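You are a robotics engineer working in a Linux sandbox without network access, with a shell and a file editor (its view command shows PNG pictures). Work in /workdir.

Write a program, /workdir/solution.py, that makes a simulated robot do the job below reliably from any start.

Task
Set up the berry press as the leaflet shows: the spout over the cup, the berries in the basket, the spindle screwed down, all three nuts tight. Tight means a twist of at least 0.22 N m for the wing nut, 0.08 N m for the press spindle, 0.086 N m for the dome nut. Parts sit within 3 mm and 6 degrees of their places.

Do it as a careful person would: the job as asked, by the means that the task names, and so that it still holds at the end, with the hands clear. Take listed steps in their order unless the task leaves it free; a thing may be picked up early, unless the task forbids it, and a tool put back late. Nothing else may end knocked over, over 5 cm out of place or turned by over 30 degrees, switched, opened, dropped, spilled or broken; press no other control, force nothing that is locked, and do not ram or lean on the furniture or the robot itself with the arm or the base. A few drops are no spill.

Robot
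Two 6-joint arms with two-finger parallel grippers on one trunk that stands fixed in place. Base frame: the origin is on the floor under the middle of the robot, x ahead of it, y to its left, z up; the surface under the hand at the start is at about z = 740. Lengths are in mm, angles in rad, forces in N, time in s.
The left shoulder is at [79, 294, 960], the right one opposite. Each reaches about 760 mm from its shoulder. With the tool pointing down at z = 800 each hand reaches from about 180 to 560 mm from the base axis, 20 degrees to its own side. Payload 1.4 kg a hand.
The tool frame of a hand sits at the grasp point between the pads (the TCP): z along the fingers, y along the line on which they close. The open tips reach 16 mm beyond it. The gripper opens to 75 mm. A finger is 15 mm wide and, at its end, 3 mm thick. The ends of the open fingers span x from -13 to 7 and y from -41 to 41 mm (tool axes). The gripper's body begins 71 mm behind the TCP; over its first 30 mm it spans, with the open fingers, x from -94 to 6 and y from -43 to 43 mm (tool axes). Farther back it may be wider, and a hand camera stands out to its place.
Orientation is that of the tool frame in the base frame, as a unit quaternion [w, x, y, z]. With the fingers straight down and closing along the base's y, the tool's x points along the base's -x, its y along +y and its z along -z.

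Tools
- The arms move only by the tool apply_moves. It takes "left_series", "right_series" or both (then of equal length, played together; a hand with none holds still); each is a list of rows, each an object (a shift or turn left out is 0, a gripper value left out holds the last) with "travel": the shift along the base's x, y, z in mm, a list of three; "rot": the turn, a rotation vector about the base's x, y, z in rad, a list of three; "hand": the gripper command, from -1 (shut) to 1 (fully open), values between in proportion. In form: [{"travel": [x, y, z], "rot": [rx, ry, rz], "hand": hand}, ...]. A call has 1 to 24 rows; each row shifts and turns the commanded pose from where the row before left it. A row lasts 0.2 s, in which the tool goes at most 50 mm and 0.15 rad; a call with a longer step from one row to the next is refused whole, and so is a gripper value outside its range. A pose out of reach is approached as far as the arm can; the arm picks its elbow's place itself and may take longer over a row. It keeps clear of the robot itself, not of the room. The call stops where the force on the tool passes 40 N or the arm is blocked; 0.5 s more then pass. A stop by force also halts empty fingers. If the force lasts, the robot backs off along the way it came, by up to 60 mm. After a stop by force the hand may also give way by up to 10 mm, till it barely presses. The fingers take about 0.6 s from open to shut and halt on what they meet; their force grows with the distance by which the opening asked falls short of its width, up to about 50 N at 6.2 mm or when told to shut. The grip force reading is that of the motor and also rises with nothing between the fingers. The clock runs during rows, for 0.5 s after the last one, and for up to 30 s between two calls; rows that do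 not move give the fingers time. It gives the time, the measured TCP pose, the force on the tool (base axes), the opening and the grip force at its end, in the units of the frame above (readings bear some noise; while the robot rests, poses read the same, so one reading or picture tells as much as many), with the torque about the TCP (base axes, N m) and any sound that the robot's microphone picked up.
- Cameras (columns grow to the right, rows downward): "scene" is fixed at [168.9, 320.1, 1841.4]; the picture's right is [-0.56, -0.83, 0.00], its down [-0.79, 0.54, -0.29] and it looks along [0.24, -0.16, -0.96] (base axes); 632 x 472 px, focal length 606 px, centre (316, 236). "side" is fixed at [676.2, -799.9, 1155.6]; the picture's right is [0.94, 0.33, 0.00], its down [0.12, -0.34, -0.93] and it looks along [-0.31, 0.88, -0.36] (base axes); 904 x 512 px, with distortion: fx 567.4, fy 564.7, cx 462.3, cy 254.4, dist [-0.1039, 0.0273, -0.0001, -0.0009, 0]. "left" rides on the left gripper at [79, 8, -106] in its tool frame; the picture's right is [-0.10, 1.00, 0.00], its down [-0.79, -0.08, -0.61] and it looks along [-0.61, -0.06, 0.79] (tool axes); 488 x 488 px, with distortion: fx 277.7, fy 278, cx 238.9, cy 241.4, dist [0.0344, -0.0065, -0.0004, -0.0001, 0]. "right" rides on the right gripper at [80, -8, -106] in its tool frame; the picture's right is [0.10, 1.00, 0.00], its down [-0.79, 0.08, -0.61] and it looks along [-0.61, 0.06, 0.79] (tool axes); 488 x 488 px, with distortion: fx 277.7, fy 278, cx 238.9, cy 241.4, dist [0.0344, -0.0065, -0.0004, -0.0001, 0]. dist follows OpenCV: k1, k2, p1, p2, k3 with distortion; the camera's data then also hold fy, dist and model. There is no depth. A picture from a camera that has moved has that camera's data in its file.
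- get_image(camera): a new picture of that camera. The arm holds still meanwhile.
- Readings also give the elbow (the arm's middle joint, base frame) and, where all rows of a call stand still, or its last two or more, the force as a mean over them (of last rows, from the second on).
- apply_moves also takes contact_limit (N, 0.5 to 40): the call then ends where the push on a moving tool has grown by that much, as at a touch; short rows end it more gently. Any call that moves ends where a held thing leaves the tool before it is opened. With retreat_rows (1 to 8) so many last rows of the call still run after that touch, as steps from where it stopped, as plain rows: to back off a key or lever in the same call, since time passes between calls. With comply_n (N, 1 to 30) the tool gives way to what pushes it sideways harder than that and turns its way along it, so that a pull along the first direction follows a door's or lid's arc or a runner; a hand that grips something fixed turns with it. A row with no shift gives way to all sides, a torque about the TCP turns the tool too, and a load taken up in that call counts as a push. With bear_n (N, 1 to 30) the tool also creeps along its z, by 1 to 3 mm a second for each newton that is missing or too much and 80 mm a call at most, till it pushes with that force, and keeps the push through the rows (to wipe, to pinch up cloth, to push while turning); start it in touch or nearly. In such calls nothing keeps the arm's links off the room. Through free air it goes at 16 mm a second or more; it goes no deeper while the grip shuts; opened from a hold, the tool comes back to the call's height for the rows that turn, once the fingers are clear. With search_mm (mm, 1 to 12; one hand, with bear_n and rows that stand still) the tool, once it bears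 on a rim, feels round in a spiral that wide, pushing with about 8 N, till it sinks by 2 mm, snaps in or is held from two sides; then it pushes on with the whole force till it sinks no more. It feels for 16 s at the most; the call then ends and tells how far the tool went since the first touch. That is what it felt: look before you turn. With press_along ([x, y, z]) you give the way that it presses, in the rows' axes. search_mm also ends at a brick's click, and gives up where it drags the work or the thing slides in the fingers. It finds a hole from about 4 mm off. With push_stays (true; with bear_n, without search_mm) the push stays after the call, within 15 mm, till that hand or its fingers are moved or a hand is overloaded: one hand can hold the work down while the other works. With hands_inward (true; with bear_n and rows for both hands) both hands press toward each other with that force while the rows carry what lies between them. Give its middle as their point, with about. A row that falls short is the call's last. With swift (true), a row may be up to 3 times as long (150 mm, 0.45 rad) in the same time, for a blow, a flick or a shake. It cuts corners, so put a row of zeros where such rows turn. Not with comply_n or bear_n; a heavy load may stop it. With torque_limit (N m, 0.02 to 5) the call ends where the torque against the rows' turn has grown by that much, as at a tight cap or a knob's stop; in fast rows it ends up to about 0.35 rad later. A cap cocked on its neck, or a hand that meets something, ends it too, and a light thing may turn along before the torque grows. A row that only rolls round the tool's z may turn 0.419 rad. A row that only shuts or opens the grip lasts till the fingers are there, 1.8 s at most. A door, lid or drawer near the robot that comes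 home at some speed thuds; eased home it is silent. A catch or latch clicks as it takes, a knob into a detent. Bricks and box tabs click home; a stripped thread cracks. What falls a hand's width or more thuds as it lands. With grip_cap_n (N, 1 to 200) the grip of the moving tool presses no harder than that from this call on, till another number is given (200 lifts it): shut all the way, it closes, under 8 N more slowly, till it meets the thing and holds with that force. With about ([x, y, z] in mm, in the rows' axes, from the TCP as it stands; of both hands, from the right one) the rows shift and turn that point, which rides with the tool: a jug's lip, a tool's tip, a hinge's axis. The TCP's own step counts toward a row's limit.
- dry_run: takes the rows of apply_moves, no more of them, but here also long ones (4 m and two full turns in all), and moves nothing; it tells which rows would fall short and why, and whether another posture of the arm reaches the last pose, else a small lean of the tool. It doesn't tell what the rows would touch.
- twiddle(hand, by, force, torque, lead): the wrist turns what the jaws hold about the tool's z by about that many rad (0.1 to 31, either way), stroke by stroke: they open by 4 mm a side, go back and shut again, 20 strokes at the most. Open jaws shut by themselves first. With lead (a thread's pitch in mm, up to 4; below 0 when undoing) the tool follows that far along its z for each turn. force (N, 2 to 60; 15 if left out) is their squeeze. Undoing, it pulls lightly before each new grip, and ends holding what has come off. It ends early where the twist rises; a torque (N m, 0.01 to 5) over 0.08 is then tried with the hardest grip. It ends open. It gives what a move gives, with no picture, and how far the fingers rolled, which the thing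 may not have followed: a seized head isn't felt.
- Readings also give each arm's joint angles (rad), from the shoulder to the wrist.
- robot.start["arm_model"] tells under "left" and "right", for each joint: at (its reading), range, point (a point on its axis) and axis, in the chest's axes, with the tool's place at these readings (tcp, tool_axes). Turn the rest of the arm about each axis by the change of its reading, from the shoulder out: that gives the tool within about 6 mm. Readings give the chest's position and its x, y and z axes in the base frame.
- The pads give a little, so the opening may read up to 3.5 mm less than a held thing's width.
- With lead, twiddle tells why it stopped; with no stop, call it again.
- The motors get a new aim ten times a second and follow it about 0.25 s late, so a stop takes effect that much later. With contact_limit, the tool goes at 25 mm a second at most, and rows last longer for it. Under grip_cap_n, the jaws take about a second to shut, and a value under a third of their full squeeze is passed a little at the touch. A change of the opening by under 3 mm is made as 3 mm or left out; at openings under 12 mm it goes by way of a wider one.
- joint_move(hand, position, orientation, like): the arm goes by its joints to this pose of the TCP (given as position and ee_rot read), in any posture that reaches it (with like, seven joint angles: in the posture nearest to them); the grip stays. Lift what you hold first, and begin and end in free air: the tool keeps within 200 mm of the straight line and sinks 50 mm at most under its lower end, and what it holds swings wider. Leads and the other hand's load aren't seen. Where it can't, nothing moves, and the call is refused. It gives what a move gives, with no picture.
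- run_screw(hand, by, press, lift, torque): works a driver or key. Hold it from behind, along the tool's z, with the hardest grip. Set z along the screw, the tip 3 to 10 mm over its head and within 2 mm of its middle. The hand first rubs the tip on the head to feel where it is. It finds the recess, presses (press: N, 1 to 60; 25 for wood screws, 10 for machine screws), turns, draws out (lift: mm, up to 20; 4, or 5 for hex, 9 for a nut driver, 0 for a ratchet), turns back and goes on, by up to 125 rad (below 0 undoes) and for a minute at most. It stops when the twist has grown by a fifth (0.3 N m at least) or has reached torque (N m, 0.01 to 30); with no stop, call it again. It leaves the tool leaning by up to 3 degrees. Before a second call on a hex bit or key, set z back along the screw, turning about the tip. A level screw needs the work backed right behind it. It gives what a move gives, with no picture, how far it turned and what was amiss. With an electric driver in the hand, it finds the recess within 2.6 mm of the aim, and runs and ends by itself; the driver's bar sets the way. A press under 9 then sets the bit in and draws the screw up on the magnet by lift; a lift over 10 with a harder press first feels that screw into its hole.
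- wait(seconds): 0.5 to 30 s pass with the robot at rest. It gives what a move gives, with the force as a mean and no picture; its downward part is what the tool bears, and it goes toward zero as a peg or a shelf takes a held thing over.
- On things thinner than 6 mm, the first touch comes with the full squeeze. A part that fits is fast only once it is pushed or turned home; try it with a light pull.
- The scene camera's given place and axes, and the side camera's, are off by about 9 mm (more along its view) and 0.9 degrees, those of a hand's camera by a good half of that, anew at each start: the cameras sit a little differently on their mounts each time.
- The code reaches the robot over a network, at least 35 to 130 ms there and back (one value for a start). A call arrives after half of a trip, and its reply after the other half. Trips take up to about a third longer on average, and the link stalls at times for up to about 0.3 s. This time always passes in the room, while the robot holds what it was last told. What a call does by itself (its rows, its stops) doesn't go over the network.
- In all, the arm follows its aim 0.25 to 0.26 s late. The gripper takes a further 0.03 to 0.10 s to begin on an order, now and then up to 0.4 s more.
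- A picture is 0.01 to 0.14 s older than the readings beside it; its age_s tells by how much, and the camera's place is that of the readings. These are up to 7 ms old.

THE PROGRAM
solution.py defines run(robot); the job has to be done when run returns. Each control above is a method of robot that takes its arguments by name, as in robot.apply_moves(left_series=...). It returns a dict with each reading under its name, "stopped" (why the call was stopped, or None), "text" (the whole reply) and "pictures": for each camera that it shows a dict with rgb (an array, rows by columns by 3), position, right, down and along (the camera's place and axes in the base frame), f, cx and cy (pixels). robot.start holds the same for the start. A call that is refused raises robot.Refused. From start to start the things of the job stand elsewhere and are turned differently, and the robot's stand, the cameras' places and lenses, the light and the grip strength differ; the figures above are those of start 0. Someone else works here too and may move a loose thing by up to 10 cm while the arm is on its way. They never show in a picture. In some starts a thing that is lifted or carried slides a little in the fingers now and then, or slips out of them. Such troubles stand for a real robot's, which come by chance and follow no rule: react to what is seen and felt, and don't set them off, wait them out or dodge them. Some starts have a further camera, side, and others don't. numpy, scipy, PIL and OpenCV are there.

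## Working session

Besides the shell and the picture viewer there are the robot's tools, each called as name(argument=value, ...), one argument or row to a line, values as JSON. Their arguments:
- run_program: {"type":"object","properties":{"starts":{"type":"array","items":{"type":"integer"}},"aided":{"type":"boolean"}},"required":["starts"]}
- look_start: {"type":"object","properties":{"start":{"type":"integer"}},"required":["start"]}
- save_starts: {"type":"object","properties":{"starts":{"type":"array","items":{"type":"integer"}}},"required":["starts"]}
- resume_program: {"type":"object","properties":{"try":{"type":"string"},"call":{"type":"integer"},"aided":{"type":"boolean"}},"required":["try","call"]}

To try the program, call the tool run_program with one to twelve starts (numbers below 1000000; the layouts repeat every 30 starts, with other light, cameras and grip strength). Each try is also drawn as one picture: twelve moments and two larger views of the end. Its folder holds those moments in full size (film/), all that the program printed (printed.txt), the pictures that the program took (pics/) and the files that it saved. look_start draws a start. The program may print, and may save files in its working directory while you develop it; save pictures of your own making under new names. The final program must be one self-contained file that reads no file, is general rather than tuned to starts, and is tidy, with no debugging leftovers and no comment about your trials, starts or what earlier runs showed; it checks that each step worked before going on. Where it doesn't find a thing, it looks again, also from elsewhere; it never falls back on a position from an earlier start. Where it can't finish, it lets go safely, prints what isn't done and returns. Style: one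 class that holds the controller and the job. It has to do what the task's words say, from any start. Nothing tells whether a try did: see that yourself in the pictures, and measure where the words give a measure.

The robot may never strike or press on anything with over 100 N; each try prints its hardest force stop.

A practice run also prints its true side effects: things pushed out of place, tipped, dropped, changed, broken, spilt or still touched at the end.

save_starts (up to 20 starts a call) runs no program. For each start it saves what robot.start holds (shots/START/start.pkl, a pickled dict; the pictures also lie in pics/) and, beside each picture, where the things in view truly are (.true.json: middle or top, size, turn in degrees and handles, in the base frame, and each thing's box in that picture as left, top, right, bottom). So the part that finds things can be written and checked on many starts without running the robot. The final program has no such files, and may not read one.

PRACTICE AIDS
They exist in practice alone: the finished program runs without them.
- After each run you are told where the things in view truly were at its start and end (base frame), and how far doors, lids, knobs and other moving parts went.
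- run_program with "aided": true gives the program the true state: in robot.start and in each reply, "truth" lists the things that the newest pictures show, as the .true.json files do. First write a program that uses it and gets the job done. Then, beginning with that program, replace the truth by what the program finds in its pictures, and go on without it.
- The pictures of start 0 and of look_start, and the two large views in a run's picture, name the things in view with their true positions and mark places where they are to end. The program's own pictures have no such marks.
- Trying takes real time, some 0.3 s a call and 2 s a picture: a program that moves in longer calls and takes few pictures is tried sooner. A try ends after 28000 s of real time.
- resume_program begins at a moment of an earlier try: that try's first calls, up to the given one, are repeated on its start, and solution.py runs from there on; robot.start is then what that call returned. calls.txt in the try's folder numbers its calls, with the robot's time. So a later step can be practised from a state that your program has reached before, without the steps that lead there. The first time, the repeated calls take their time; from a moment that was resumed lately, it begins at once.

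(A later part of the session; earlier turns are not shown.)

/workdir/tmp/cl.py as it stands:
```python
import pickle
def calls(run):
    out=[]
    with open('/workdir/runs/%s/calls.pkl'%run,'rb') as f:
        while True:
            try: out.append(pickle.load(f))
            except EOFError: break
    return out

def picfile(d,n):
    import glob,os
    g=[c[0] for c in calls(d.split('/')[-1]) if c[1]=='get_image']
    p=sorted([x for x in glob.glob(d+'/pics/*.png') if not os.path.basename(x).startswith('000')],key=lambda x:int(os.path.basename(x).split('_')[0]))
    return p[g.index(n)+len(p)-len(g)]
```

```bash
cd /workdir && sed -n '/yoke_done/,$p' runs/054_start177/out.txt | grep -v "   find [^w]\|   see [0-9]* [^w]\|stroke\|regrip\|  step" | cut -c1-220 | head -150; cat tmp/t93.py
```

```text
CHECKPOINT yoke_done call 205 t 438.4
cpu 106
   no relay
   no relay
   relay 2 22.76026787479011
   relay 2 26.601791884867996
   relay 2 29.123781973834927
PLAN wing 1 right [320. 300. 740.] lean 57 57 [ 1.18  1.08  1.35 -0.28  1.7   0.02] 438.4
   pinpoint [(5.4, array([0.27, 5.61, 0.  ])), (3.4, array([0.44, 5.13, 0.  ])), (-2.8, array([-6.62, 30.41,  0.82]))]
   see 0209 wing 1 share 0.72 chi 0.2 [ 0.08 -0.32 -0.57 -0.09  0.01  0.05] 
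   land [ 0.99 -1.24 -1.19]
   at grasp [-0.99  1.24  1.19  0.34  0.08  0.03]
   gap 2.7 [-0.44  2.36  2.1   0.59 -0.19 -0.05] [ 0.5 -0.4  0.3]
   !! call 213 apply_moves stopped: stopped in row 5 (right hand): the held thing left the tool; the commanded pose is now the measured one
Trouble: the right arm was stopped: stopped in row 5 (right hand): the held thing left the tool; the commanded pose is now the measured one
LOST wing 1 [223.24  70.42 824.99]
   find wing 0.6 wing 2 same [238.49   9.85]
LOOK left [ 152.49  135.37 1088.36] 490.3 {'wing 1': 0}
   find wing 2.9 wing 2 same [227.73  34.45]
   see 0227 wing 2 share 0.51 chi 40.9 [11.89 15.9  -1.84  0.6  -0.28 -0.25] 
LOOK right [ 203.78  -63.02 1012.73] 504.8 {'wing 1': 0}
   find wing 5.1 wing 2 same [226.77  36.96]
   see 0231 wing 2 share 0.59 chi 51.3 [10.14 19.54  2.06  1.06 -0.52 -0.42] 
   find wing 4.8 wing 1  [216.96  15.96]
   see 0231 wing 1 share 0.73 chi 0.0 [-0.06  0.16  0.03 -0.    0.01  0.41] 
   no relay
   relay 2 17.511553482400203
   relay 2 20.10964470431901
   relay 2 23.587946773994396
   relay 2 26.479476582200427
PLAN wing 1 right [260. -90. 740.] lean -12 -12 [0.51 0.51 2.29 0.38 1.36 1.41] 504.8
   pinpoint [(3.1, array([-0.5 ,  2.19,  0.  ])), (1.2, array([-0.51,  2.23,  0.  ])), (-5.0, array([ 5.39, 24.88, -1.49]))]
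   see 0233 wing 1 share 0.71 chi 0.0 [-0.13  0.1  -0.11 -0.03  0.05 -0.08] 
   touch [-1.8   0.68  7.  ]
   at grasp [ 1.18  0.68  4.64  1.06  1.2  -0.39]
   gap 2.7 [-1.17  1.37  8.58  1.53  2.41 -0.41] [0.5 0.4 2.8]
Trouble: the fingers missed the wing 1
   find wing 0.6 wing 1  [267.87  41.72]
LOOK right [ 259.27  -49.88 1033.27] 544.8 {'wing 1': np.float64(0.6)}
   find wing 5.1 wing 1  [211.27  18.32]
   see 0245 wing 1 share 0.66 chi 0.0 [ 0.19 -0.19 -0.07  0.03 -0.04  0.07] 
PLAN wing 1 left last lean -12 -12 [ 0.94  0.3   1.72  1.18  1.73 -0.98] 544.8
   pinpoint [(4.3, array([-1.31, -2.18,  0.01])), (2.3, array([-1.32, -2.02,  0.01])), (-3.8, array([-1.51, -2.16, -1.09]))]
   see 0249 wing 1 share 0.73 chi 0.0 [-0.09  0.15 -0.1  -0.04  0.02  0.26] 
   touch [-0.74  0.57  3.71]
   at grasp [ 0.91 -0.97  0.    0.02  0.12 -0.06]
   gap 16.8 [1.16 0.   1.44 0.17 0.19 0.07] [-0.3  1.6  0.6]
   vantage 484 484 [0. 0. 0.]
   see 0256 wing 1 share 0.79 chi 0.0 [-0.14 -0.17 -0.32  0.04  0.26 -1.06] 
   see 0256 wing 1 share 0.84 chi 0.0 [-0.28 -0.22  0.14 -0.82  0.46 -0.93] 
   line up [ 2.15  1.37  2.49 -0.41 -0.3   0.96]
   pecked [0.16 0.48 7.92]
   work in 0 0 [-1.16 -0.34  7.48  0.02  0.03  0.41] entry 12.4 [-1.6  3.8  0.2]
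   see 0259 wing 1 share 0.83 chi 0.0 [-0.09 -0.28 -0.35  0.14  0.09 -1.63] 
   see 0259 wing 1 share 0.86 chi 0.0 [-0.13 -0.12 -0.47 -0.52  0.32 -1.62] 
   seen [-0.86 -0.92  7.53  0.07 -0.23 -0.34]
   pull 0.8 0.33
SCREW wing 1 left lean -15 -195.84788700460174 29.152112995398248
   vantage 371 371 [0. 0. 0.]
   land [0.45 0.36 0.07]
   land [-0.29  0.4   0.12]
   land [-0.42 -0.28  0.32]
   land [-0.97  0.3  -1.29]
   land [-0.43 -0.2   0.21]
   land [-0.76  0.06 -0.1 ]
   land [-0.74 -0.03 -0.24]
   land [ 0.12  0.57 -0.64]
   land [-1.31 -0.16  0.15]
   land [-0.56 -0.93  0.98]
   land [-1.03  0.12  0.5 ]
   land [-0.91 -0.26 -0.62]
   land [ 0.16  0.45 -0.28]
   !! call 337 apply_moves stopped: stopped in row 3 (left hand): the torque grew by the amount asked; the commanded pose is now the measured one
   count 0.22203254361886593
   see 0348 wing 1 share 0.40 chi 0.0 [ 0.19 -0.45 -0.71  0.24 -0.06  1.01] 
   SEAT wing 1 [ 0.1  -0.48 -0.49  0.25  0.    9.69]
CHECKPOINT wing 1_done call 348 t 747.5
cpu 151
   no relay
   relay 2 16.639421831269622
   relay 2 19.61792776013735
   relay 2 23.12113625626825
   relay 2 26.060844205613375
PLAN wing 2 right [260. -60. 740.] lean -12 -12 [0.59 0.54 2.22 0.4  1.35 1.49] 747.5
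   pinpoint [(-9.0, array([ -5.38, -22.86,   0.01])), (-11.7, array([  8.32, -33.72,   0.66]))]
Trouble: the wing 2 is not where it was
   find wing 0.6 wing 2  [267.67  41.95]
LOOK right [ 259.27  -49.88 1033.27] 787.5 {'wing 2': np.float64(0.6)}
LOOK left [ 222.44  144.27 1088.36] 801.5 {'wing 2': np.float64(0.6)}
LOOK left [233.5  340.67 957.  ] 809.2 {'wing 2': np.float64(0.6)}
LOOK right [ 147.84 -220.69  952.53] 824.2 {'wing 2': np.float64(0.6)}
   find wing 2.9 wing 2 same [246.29  50.18]
   see 0371 wing 2 share 0.51 chi 0.1 [-0.48 -1.39 -0.38 -0.06  0.02 -0.56] 
LOOK right [ 341.02 -240.92 1027.53] 833.1 {'wing 2': np.float64(3.5)}
LOOK right [  77.77 -128.94 1125.19] 840.2 {'wing 2': np.float64(3.5)}
   find wing 2.9 wing 2 same [251.18  51.9 ]
   see 0375 wing 2 share 0.49 chi 0.7 [ 2.52  1.85  0.44  0.05 -0.11 -0.14] 
PLAN wing 2 left last lean -0 -0 [0.32 0.55 1.29 1.23 1.56 1.8 ] 840.2
   pinpoint [(-7.6, array([-12.13, -17.52,  -0.02])), (-10.7, array([23.41, 25.17,  0.04]))]
Trouble: the wing 2 is not where it was
   find wing 0.6 wing 2 same [268.12  41.82]
LOOK right [ 259.27  -49.88 1033.27] 878.3 {'wing 2': np.float64(0.6)}
LOOK left [ 222.44  144.27 1088.36] 892.1 {'wing 2': np.float64(0.6)}
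LOOK left [233.5  340.67 957.  ] 899.8 {'wing 2': np.float64(0.6)}
LOOK right [ 147.84 -220.69  952.53] 914.4 {'wing 2': np.float64(0.6)}
   find wing 2.8 wing 2 same [247.89  51.26]
   see 0398 wing 2 share 0.42 chi 0.0 [ 0.01  0.07 -0.32 -0.05  0.02  0.49] 
LOOK right [ 341.02 -240.92 1027.53] 923.7 {'wing 2': np.float64(3.4)}
LOOK right [ 107.77  -76.98 1125.19] 930.6 {'wing 2': np.float64(3.4)}
   find wing 1.4 wing 2 same [248.58  50.33]
   see 0403 wing 2 share 0.39 chi 0.3 [-0.11 -2.12 -0.11 -0.06 -0.03  0.01] 
PLAN wing 2 right last lean 42 42 [ 0.79  0.77  1.08  0.58  1.47 -0.19] 930.6
   pinpoint [(-5.8, array([15.14, -9.74,  0.09])), (-5.8, array([ 15.79, -12.02,  -1.22]))]
Trouble: the wing 2 is not where it was
   find wing 0.6 wing 2 same [268.25  41.62]
LOOK right [ 259.27  -49.88 1033.27] 962.1 {'wing 2': np.float64(0.6)}
LOOK left [ 222.44  144.27 1088.36] 977.0 {'wing 2': np.float64(0.6)}
LOOK left [233.5  340.67 957.  ] 984.5 {'wing 2': np.float64(0.6)}
LOOK right [ 147.84 -220.69  952.53] 998.8 {'wing 2': np.float64(0.6)}
   find wing 2.5 wing 2 same [243.54  49.91]
   see 0425 wing 2 share 0.49 chi 0.1 [-0.46 -1.06 -0.43 -0.06  0.04  0.06] 
LOOK right [ 341.02 -240.92 1027.53] 1007.2 {'wing 2': np.float64(3.1)}
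LOOK right [  77.77 -128.94 1125.19] 1015.2 {'wing 2': np.float64(3.1)}
   find wing 2.6 wing 2 same [250.27  52.91]
   see 0429 wing 2 share 0.41 chi 2.1 [ 4.42  2.22  0.81  0.08 -0.21 -0.19] 
PLAN wing 2 left last lean -0 -0 [0.32 0.55 1.29 1.23 1.56 1.8 ] 1015.2
   pinpoint [(-3.2, array([-7.43, 12.8 , -0.01])), (-7.2, array([-3.36, 15.74,  0.83]))]
Trouble: the wing 2 is not where it was
   find wing 0.6 wing 2 same [267.74  41.91]
LOOK right [ 259.27  -49.88 1033.27] 1052.7 {'wing 2': np.float64(0.6)}
LOOK left [ 222.44  144.27 1088.36] 1066.5 {'wing 2': np.float64(0.6)}
LOOK left [233.5  340.67 957.  ] 1074.2 {'wing 2': np.float64(0.6)}
LOOK right [ 147.84 -220.69  952.53] 1088.8 {'wing 2': np.float64(0.6)}
   find wing 2.7 wing 2 same [247.09  51.22]
   see 0452 wing 2 share 0.39 chi 0.0 [-0.13  0.93 -0.07 -0.01  0.01  0.71] 
LOOK right [ 341.02 -240.92 1027.53] 1098.1 {'wing 2': np.float64(3.3)}
LOOK right [  77.77 -128.94 1125.19] 1105.9 {'wing 2': np.float64(3.3)}
   find wing 3.1 wing 2 same [250.4   53.33]
   see 0457 wing 2 share 0.49 chi 0.8 [ 2.67  0.96  0.36  0.02 -0.12  0.04] 
   relay 2 20.305484656204598
PLAN wing 2 left last lean -0 -0 [0.32 0.55 1.29 1.23 1.56 1.8 ] 1105.9
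   pinpoint [(-3.1, array([-8.54, -8.46, -0.1 ])), (-14.6, array([ -1.99, -38.81,  -0.07]))]
Trouble: the wing 2 is not where it was
   find wing 0.6 wing 2 same [267.94  41.85]
LOOK right [ 259.27  -49.88 1033.27] 1143.6 {'wing 2': np.float64(0.6)}
LOOK left [ 222.44  144.27 1088.36] 1158.1 {'wing 2': np.float64(0.6)}
LOOK left [233.5  340.67 957.  ] 1165.7 {'wing 2': np.float64(0.6)}
LOOK right [ 147.84 -220.69  952.53] 1180.9 {'wing 2': np.float64(0.6)}
LOOK right [ 346.32 -226.35 1060.19] 1190.9 {'wing 2': np.float64(0.6)}
LOOK right [ 107.77  -76.98 1125.19] 1198.6 {'wing 2': np.float64(0.6)}
exec(open('/workdir/dev/replay.py').read())
M=current(); globals().update({k:v for k,v in M.items() if k not in ('Fake','Refused','__name__')})
for d in sorted(glob.glob('/workdir/runs/04[6-9]*')+glob.glob('/workdir/runs/05[02]*')):
    try: L=open(d+'/out.txt').read().split('\n')
    except Exception: continue
    for i,l in enumerate(L):
        if '!! call' in l and 'left the tool' in l:
            n=int(l.split()[2]); C={c[0]:c for c in calls(d.split('/')[-1])}
            plan=[x for x in L[:i] if x.startswith('PLAN') or x.startswith('ASIDE')][-1]; gap=[x for x in L[:i] if x.startswith('   gap')][-1]
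            k=plan.split()[1]; h='left' if 'left_series' in C[n][2] else 'right'
            p0,p1=np.array(C[n-1][3][h+'_position']),np.array(C[n][3][h+'_position'])
            after=[(t['centre'],t['tilt']) for m in range(n,n+14) if m in C and C[m][1]=='get_image' for t in C[m][3].get('truth') or [] if NAMES.get(t['name'])==k]
            print(d[-12:],n,plan[:50],gap[:12],'from',p0.round(),'to',p1.round(),l.split('stopped in ')[1][:7],after[:1])
```

View /workdir/runs/054_start177/film.png

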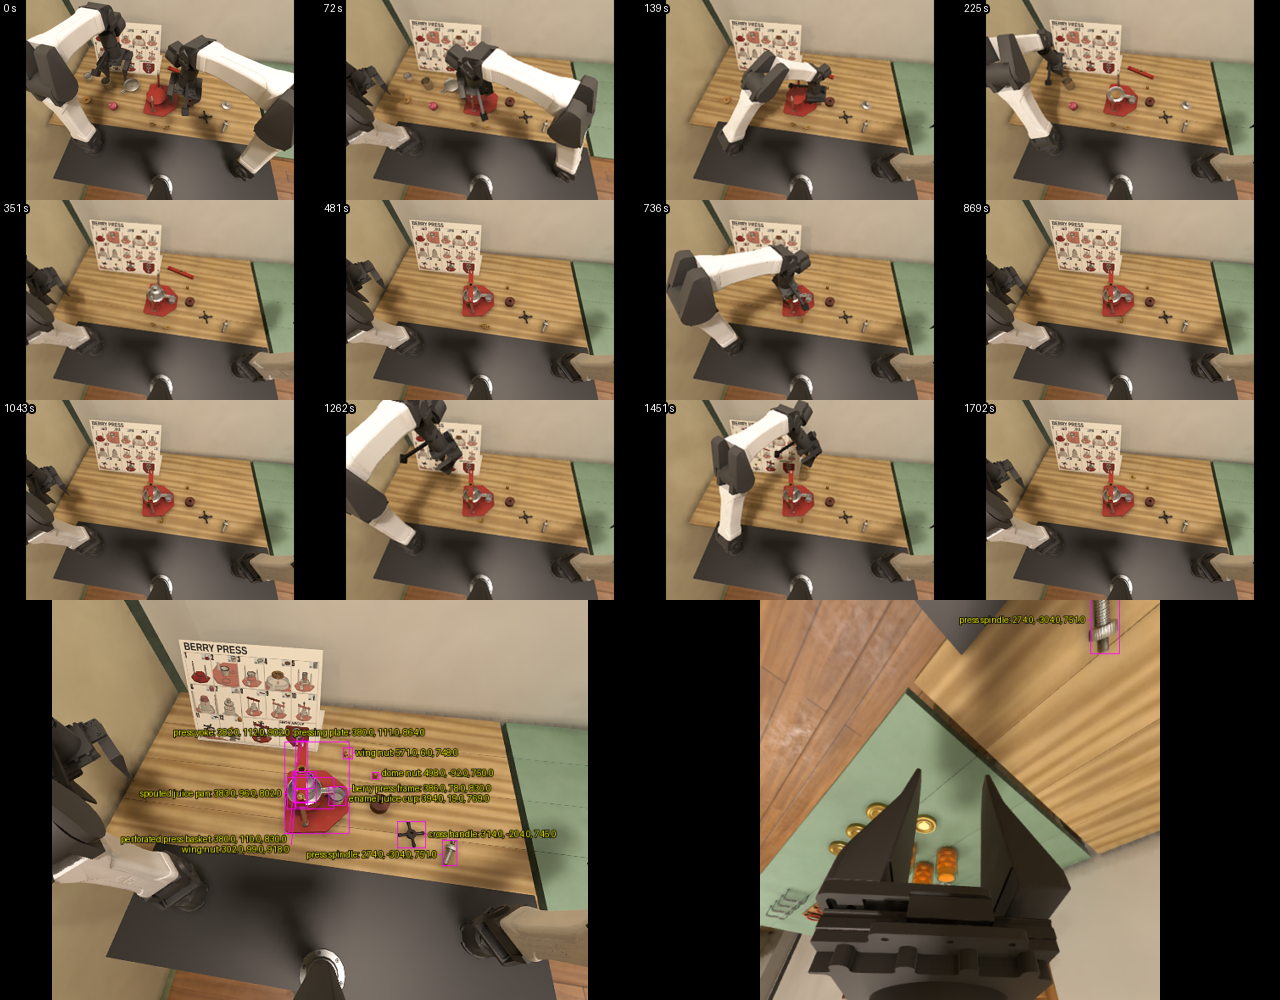

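```bash
cd /workdir && cat dev/pics.py; sed -n '/yoke_done/,$p' runs/054_start177/out.txt | grep -v "   find [^w]\|   see [0-9]* [^w]\|stroke\|regrip\|  step" | cut -c1-200 | sed -n '150,260p'; python3 dev/pics.py 054_start177:o209 054_start177:o227 054_start177:o231 054_start177:o371 size=600 cols=2
```

```text
# pics.py RUN:call ... [sc=] [cols=] [crop=] -> tmp/a.jpg ; ov overlay if 'o' prefix
import sys,cv2,numpy as np,glob
exec(open('/workdir/tmp/cl.py').read())
import os; os.system("rm -f /workdir/tmp/a.jpg")
a=sys.argv[1:]; o=dict(x.split('=') for x in a if '=' in x); a=[x for x in a if '=' not in x]
cols=int(o.get('cols',3)); size=int(o.get('size',488)); ims=[]
for t in a:
    run,n=t.split(':'); d=glob.glob('/workdir/runs/%s*'%run)[0]
    im=cv2.imread(d+'/ov/%04d.jpg'%int(n[1:])) if n[0]=='o' else cv2.imread(picfile(d,int(n)))
    if 'crop' in o:
        y0,y1,x0,x1=eval(o['crop']); h,w=im.shape[:2]; im=im[int(y0*h):int(y1*h),int(x0*w):int(x1*w)]
    k=size/max(im.shape[:2]); im=cv2.resize(im,None,fx=k,fy=k,interpolation=cv2.INTER_AREA if k<1 else cv2.INTER_CUBIC)
    c=np.zeros((size,size,3),np.uint8); c[:im.shape[0],:im.shape[1]]=im[:size,:size]
    cv2.putText(c,t,(5,20),0,0.6,(255,255,255),2); ims.append(c)
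while len(ims)%cols: ims.append(np.zeros_like(ims[0]))
cv2.imwrite('/workdir/tmp/a.jpg',np.vstack([np.hstack(ims[i:i+cols]) for i in range(0,len(ims),cols)]),[1,88])
LOOK right [ 107.77  -76.98 1125.19] 1198.6 {'wing 2': np.float64(0.6)}
   find wing 1.4 wing 2  [248.85  51.37]
   see 0484 wing 2 share 0.36 chi 0.0 [-0.2  -0.13 -0.07 -0.01  0.01  0.93] 
LOOK left [ 151.66  474.1  1088.36] 1210.3 {'wing 2': np.float64(1.4)}
LOOK right [ 164.78 -379.38 1060.19] 1218.4 {'wing 2': np.float64(1.4)}
   find wing 0.8 wing 2  [254.86  32.6 ]
LOOK left [  86.3   179.87 1062.84] 1232.2 {'wing 2': np.float64(1.4)}
   find wing 0.1 wing 2  [411.34 -79.12]
LOOK right [ 358.44 -472.46  952.53] 1246.0 {'wing 2': np.float64(1.4)}
LOOK left [ 356.39  476.6  1013.36] 1255.7 {'wing 2': np.float64(1.4)}
LOOK left [ 300.88  311.68 1127.84] 1262.8 {'wing 2': np.float64(1.4)}
LOOK right [  77.96 -430.22  985.19] 1274.9 {'wing 2': np.float64(1.4)}
LOOK right [ 520.6  -269.08  952.53] 1284.8 {'wing 2': np.float64(1.4)}
Trouble: the wing 2 is not found
   find wing 0.6 wing 2  [267.91  41.68]
LOOK right [ 259.27  -49.88 1033.27] 1309.0 {'wing 2': np.float64(0.6)}
LOOK left [ 222.44  144.27 1088.36] 1323.0 {'wing 2': np.float64(0.6)}
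LOOK left [233.5  340.67 957.  ] 1331.0 {'wing 2': np.float64(0.6)}
LOOK right [ 147.84 -220.69  952.53] 1346.2 {'wing 2': np.float64(0.6)}
LOOK right [ 346.32 -226.35 1060.19] 1354.6 {'wing 2': np.float64(0.6)}
LOOK right [ 107.77  -76.98 1125.19] 1362.6 {'wing 2': np.float64(0.6)}
   find wing 1.3 wing 2  [248.92  51.9 ]
   see 0531 wing 2 share 0.39 chi 0.0 [-0.02 -0.03 -0.04 -0.    0.    1.64] 
LOOK left [ 151.66  474.1  1088.36] 1375.7 {'wing 2': np.float64(1.3)}
LOOK right [ 152.91 -389.34 1092.53] 1383.8 {'wing 2': np.float64(1.3)}
   find wing 1.6 wing 2 same [243.29  49.56]
   see 0538 wing 2 share 0.39 chi 1.9 [-4.34 -0.1  -0.35  0.05  0.22 -0.42] 
LOOK left [  86.3   179.87 1062.84] 1396.5 {'wing 2': np.float64(2.9)}
   find wing 0.1 wing 2  [410.47 -77.69]
LOOK right [  62.52 -428.87  952.53] 1410.7 {'wing 2': np.float64(2.9)}
LOOK left [ 356.39  476.6  1013.36] 1421.5 {'wing 2': np.float64(2.9)}
LOOK right [ 358.44 -472.46  952.53] 1430.5 {'wing 2': np.float64(2.9)}
LOOK left [ 300.88  311.68 1127.84] 1440.4 {'wing 2': np.float64(2.9)}
LOOK left [ 445.96  174.38 1032.  ] 1450.7 {'wing 2': np.float64(2.9)}
   relay 2 18.360322820477748
PLAN wing 2 right [260. -60. 740.] lean 35 35 [ 0.69  0.37  2.52 -0.16  1.12 -0.83] 1450.7
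   pinpoint [(-2.8, array([15.09, -6.78,  0.01])), (-5.2, array([ 8.35, -9.76,  0.8 ]))]
Trouble: the wing 2 is not where it was
   find wing 0.6 wing 2  [267.85  41.75]
LOOK right [ 259.27  -49.88 1033.27] 1490.3 {'wing 2': np.float64(0.6)}
LOOK left [ 222.44  144.27 1088.36] 1505.5 {'wing 2': np.float64(0.6)}
LOOK left [233.5  340.67 957.  ] 1513.0 {'wing 2': np.float64(0.6)}
LOOK right [ 147.84 -220.69  952.53] 1527.3 {'wing 2': np.float64(0.6)}
   find wing 3.7 wing 2 same [245.01  50.03]
   see 0580 wing 2 share 0.51 chi 0.0 [-0.46 -0.67 -0.2  -0.03  0.02 -1.35] 
PLAN wing 2 right last lean 42 42 [ 0.79  0.77  1.08  0.58  1.47 -0.19] 1527.3
   pinpoint [(-0.6, array([0.13, 3.38, 0.04])), (-5.1, array([ 14.54, -14.47,  -1.24]))]
   see 0582 wing 2 share 0.36 chi 0.0 [-0.04  0.12  0.04  0.02 -0.01  0.1 ] 
   touch [ 0.05 -0.26  0.21]
   at grasp [-0.01  1.65  0.    1.01  0.48  0.07]
   gap 14.7 [-0.12  1.85  0.7   1.1   0.41  0.04] [-0.2 -0.5  0.2]
   vantage 319 319 [0. 0. 0.]
   see 0589 wing 2 share 0.34 chi 0.0 [-0.25  0.1  -0.15  0.26 -0.23  0.1 ] 
   see 0589 wing 2 share 0.41 chi 0.0 [-0.65 -0.04 -0.32 -0.37 -0.18  0.69] 
   line up [ 0.66 -0.52  2.46  0.21  0.31 -0.3 ]
   pecked [-0.36  0.63 12.76]
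   work in 0 0 [-0.63 -0.18 12.35 -0.08  0.18  0.32] entry 12.4 [2.3 4.1 2.7]
   see 0592 wing 2 share 0.32 chi 0.0 [-0.25 -0.02 -0.04  0.38 -0.17 -0.17] 
   see 0592 wing 2 share 0.39 chi 0.0 [-0.32 -0.15  0.58  0.75 -0.06  0.67] 
   seen [-1.63  1.24 12.81  0.    0.09  0.48]
   pull 33.1 4.63
   pecked [-0.06 -0.27 18.96]
   work in 0 0 [-5.92 -9.64  3.66 -1.74  1.4   0.06] entry 12.4 [3.5 2.5 2.3]
   see 0597 wing 2 share 0.30 chi 0.0 [ 0.33  0.45 -0.02  0.11 -0.1  -0.1 ] 
   see 0597 wing 2 share 0.32 chi 0.0 [-0.   -0.11 -0.21  0.06 -0.46 -0.54] 
   seen [ -6.19 -10.76   3.07  -1.81   1.47  -0.02]
   pecked [ 3.78  6.2  11.54]
   work in 2.5 0 [ 2.8   3.6  11.75  0.33 -0.14  0.23] entry 12.4 [2.9 1.7 5. ]
   see 0602 wing 2 share 0.35 chi 0.0 [-0.52 -0.34 -0.21 -0.06  0.15 -0.04] 
   see 0602 wing 2 share 0.38 chi 0.0 [-0.4   0.01  0.13  0.1  -0.51  0.17] 
   seen [ 2.54  4.01 12.38 -0.01  0.15  0.18]
   pecked [-0.55  0.4  13.11]
   work in -2.5 0 [-2.51 -2.73 12.23 -0.04  0.29  0.05] entry 12.4 [-0.8 -0.6  4. ]
   see 0607 wing 2 share 0.34 chi 0.0 [ 0.15  0.53  0.06  0.32 -0.11 -0.33] 
   see 0607 wing 2 share 0.40 chi 0.0 [-0.65  0.14  0.03 -2.41 -2.08 -0.31] 
   seen [-2.24 -1.83 12.85  0.45  0.14 -0.25]
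   pull 34.6 4.85
   pecked [ 0.39  3.41 12.54]
   work in 0 2 [-2.25 -0.14 12.79  0.43  0.21  0.05] entry 12.4 [1.7 1.9 3.4]
   see 0612 wing 2 share 0.35 chi 0.0 [ 0.31  0.59 -0.02  0.29 -0.16 -0.06] 
   see 0612 wing 2 share 0.35 chi 0.0 [-0.31  0.17  0.56  0.28  0.41  0.83] 
   seen [-1.75 -0.93 12.8   0.4   0.17  0.29]
   pull 31.8 4.46
   pecked [ 4.5   0.99 12.74]
   work in 0 -2 [ 1.73 -1.87 12.07  0.26  0.29  0.07] entry 12.4 [-1.4 -0.3  3.5]
   see 0617 wing 2 share 0.34 chi 0.0 [-0.08  0.44  0.1   0.4  -0.47  0.05] 
   see 0617 wing 2 share 0.37 chi 0.0 [-0.08  0.02 -0.11 -0.45 -0.58  0.64] 
   seen [ 1.26 -2.57 12.94  0.37 -0.11  0.14]
   pull 30.1 4.24
   pecked [ 0.43  0.45 23.02]
   work in 0 0 [-5.04 -8.39  4.5  -1.81  1.26  0.02] entry 12.4 [4.5 3.7 2.1]
   see 0622 wing 2 share 0.30 chi 0.0 [ 0.16  1.01  0.18 -0.14 -0.34 -0.09] 
   see 0622 wing 2 share 0.37 chi 0.0 [-0.31  0.18 -0.2  -0.99 -1.17  0.21] 
   seen [-5.89 -9.05  3.76 -1.93  1.4   0.07]
   pecked [ 4.14  6.95 11.43]
   sink 1.4209567737992757 [1.9 1.6 3.3]
   work in 5 0 [ 3.2   9.88  9.22  0.87 -0.32  0.93] entry 12.4 [1.9 1.6 3.3]
   see 0629 wing 2 share 0.34 chi 0.0 [-0.3  -0.11 -0.08 -0.2   0.27 -0.43] 
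   see 0629 wing 2 share 0.43 chi 0.0 [-0.28  0.12 -0.42 -0.33  1.45  1.14] 
   seen [ 4.3   9.34 10.14  0.24  0.28  0.27]
   pecked [ 1.1  -0.18 14.65]
   work in -5 0 [-0.71 -2.32 14.57  0.63  0.04  0.4 ] entry 12.4 [2.6 2.3 4.6]
   see 0634 wing 2 share 0.34 chi 0.0 [-0.76 -0.56 -0.22 -0.2   0.21  0.11] 
   see 0634 wing 2 share 0.42 chi 0.0 [-1.04  0.27 -0.56 -1.18 -0.98 -0.68] 
   seen [-1.49  0.5  12.47  0.72  0.05  1.14]
   pull 30.2 4.12
   pecked [ 2.18  5.71 12.3 ]
   work in 2.5 2.2 [ 0.38  3.58 12.64  0.31  0.33  0.02] entry 12.4 [2.6 2.7 4.4]
   see 0639 wing 2 share 0.32 chi 0.0 [-0.32 -0.17  0.01  0.31  0.16 -0.55] 
   see 0639 wing 2 share 0.39 chi 0.0 [-0.21  0.52  0.37 -0.31 -0.61  0.44] 
   seen [ 0.87  2.81 12.35  0.25  0.34 -0.06]
```

View /workdir/tmp/a.jpg

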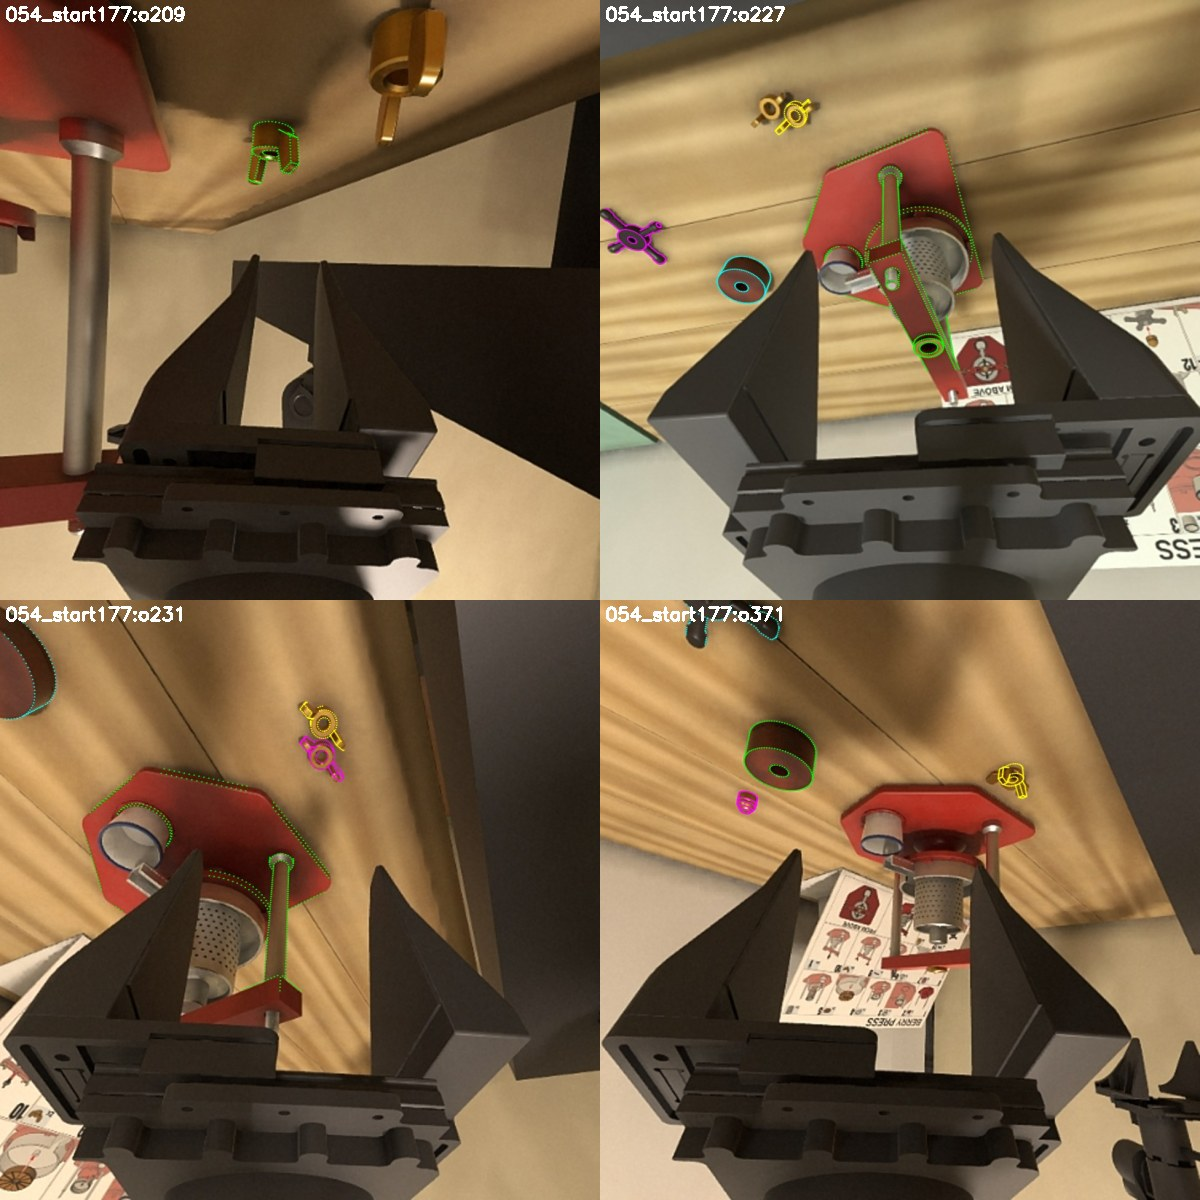

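```bash
cd /workdir && sed -i "s/glob.glob('\/workdir\/runs\/05\[02\]\*')/glob.glob('\/workdir\/runs\/05[0234]*')/" tmp/t93.py && python3 tmp/t93.py | cut -c1-230; grep -h "SLID" runs/054*/out.txt | wc -l; for d in runs/05[024]*; do echo -n "$(basename $d):$(grep -c 'SLID' $d/out.txt)/$(grep -c '!! call.*left the tool' $d/out.txt) "; done
```

```text
/048_start89 305 PLAN yoke left last lean 25 25 [ 0.21  0.52  1.44     gap 23.9  from [488. -45. 781.] to [501. -52. 868.] row 3 ( [([493.0, -40.0, 750.0], 0)]
049_start108 165 PLAN yoke right last lean 35 35 [1.03 0.89 0.87 0.    gap 24.0  from [ 620. -232.  773.] to [ 633. -222.  994.] row 6 ( [([617.0, -262.0, 750.0], 0)]
049_start110 223 PLAN yoke left last lean 15 15 [ 0.21  0.27  1.78     gap 23.8  from [434. -23. 779.] to [450.  56. 971.] row 8 ( [([453.0, -7.0, 750.0], 0)]
050_start122 78 PLAN pan left last lean 15 15 [ 0.46  0.72  1.49      gap 3.5 [ from [504. 362. 782.] to [501. 361. 879.] row 4 ( [([459.0, 324.0, 750.0], 0)]
052_start128 420 PLAN spindle right [ 458.5  -242.04  746.5 ] lean     gap 11.0  from [506.  -9. 802.] to [503. -60. 874.] row 5 ( [([517.0, -38.0, 752.0], 82)]
052_start130 813 PLAN spindle right last lean 48 -34 [ 0.41  0.25      gap 24.6  from [409. -20. 753.] to [412. -17. 782.] row 4 ( [([420.0, -15.0, 752.0], 82)]
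052_start134 96 PLAN basket left last lean 42 42 [0.39 0.68 1.57 0    gap 59.6  from [660. 481. 816.] to [660. 480. 960.] row 5 ( [([664.0, 485.0, 774.0], 0)]
052_start145 176 PLAN pan left last lean -0 -0 [0.2  0.61 1.71 0.89    gap 3.7 [ from [338. 446. 783.] to [339. 443. 907.] row 5 ( [([365.0, 456.0, 750.0], 0)]
052_start155 144 PLAN basket left last lean 15 15 [0.43 0.59 1.56 0    gap 59.2  from [444. 419. 816.] to [456. 377. 899.] row 5 ( [([410.0, 373.0, 770.0], 90)]
053_start155 240 PLAN plate right last lean -25 -25 [0.69 1.04 0.81    gap 20.8  from [ 212. -267.  788.] to [ 252. -265.  884.] row 7 ( [([248.0, -264.0, 756.0], 0)]
054_start167 77 PLAN pan right last lean 35 35 [0.76 1.05 0.95 0.7    gap 3.7 [ from [295. 177. 766.] to [299. 184. 798.] row 4 ( []
054_start171 173 PLAN yoke left last lean 15 15 [0.32 0.24 1.8  0.7    gap 24.0  from [343. -96. 773.] to [ 350. -105.  814.] row 4 ( []
054_start171 194 PLAN yoke left last lean -0 -0 [0.27 0.47 1.51 1.0    gap 24.0  from [345. -99. 785.] to [347. -99. 902.] row 4 ( []
054_start173 88 PLAN basket left last lean 15 15 [0.46 0.81 1.2  0    gap 58.8  from [495. 542. 820.] to [527. 183. 904.] row 12  []
054_start177 89 PLAN basket left last lean 15 15 [0.6  0.43 1.8  0    gap 58.8  from [439. 415. 823.] to [444. 369. 904.] row 5 ( []
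054_start177 213 PLAN wing 1 right [320. 300. 740.] lean 57 57 [ 1.    gap 2.7 [ from [234.  72. 788.] to [233.  22. 908.] row 5 ( []
054_start178 391 PLAN yoke right last lean 25 25 [ 0.69  0.56  1.39    gap 23.8  from [ 580. -172.  758.] to [ 591. -171.  804.] row 4 ( []
10
050_start114:5/0 050_start115:0/0 050_start116:3/0 050_start117:0/0 050_start118:1/0 050_start119:2/0 050_start120:0/0 050_start121:1/0 050_start122:0/1 050_start123:2/0 050_start124:2/0 050_start125:1/0 052_start126:3/0 052_start127:1/0 052_start128:3/1 052_start129:0/0 052_start130:3/1 052_start131:2/0 052_start132:1/0 052_start133:2/0 052_start134:2/1 052_start144:0/0 052_start145:3/1 052_start155:1/1 054_start165:0/0 054_start166:0/0 054_start167:1/1 054_start168:2/0 054_start169:0/0 054_start170:1/0 054_start171:1/2 054_start172:1/0 054_start173:0/1 054_start176:2/0 054_start177:1/2 054_start178:1/1 
```

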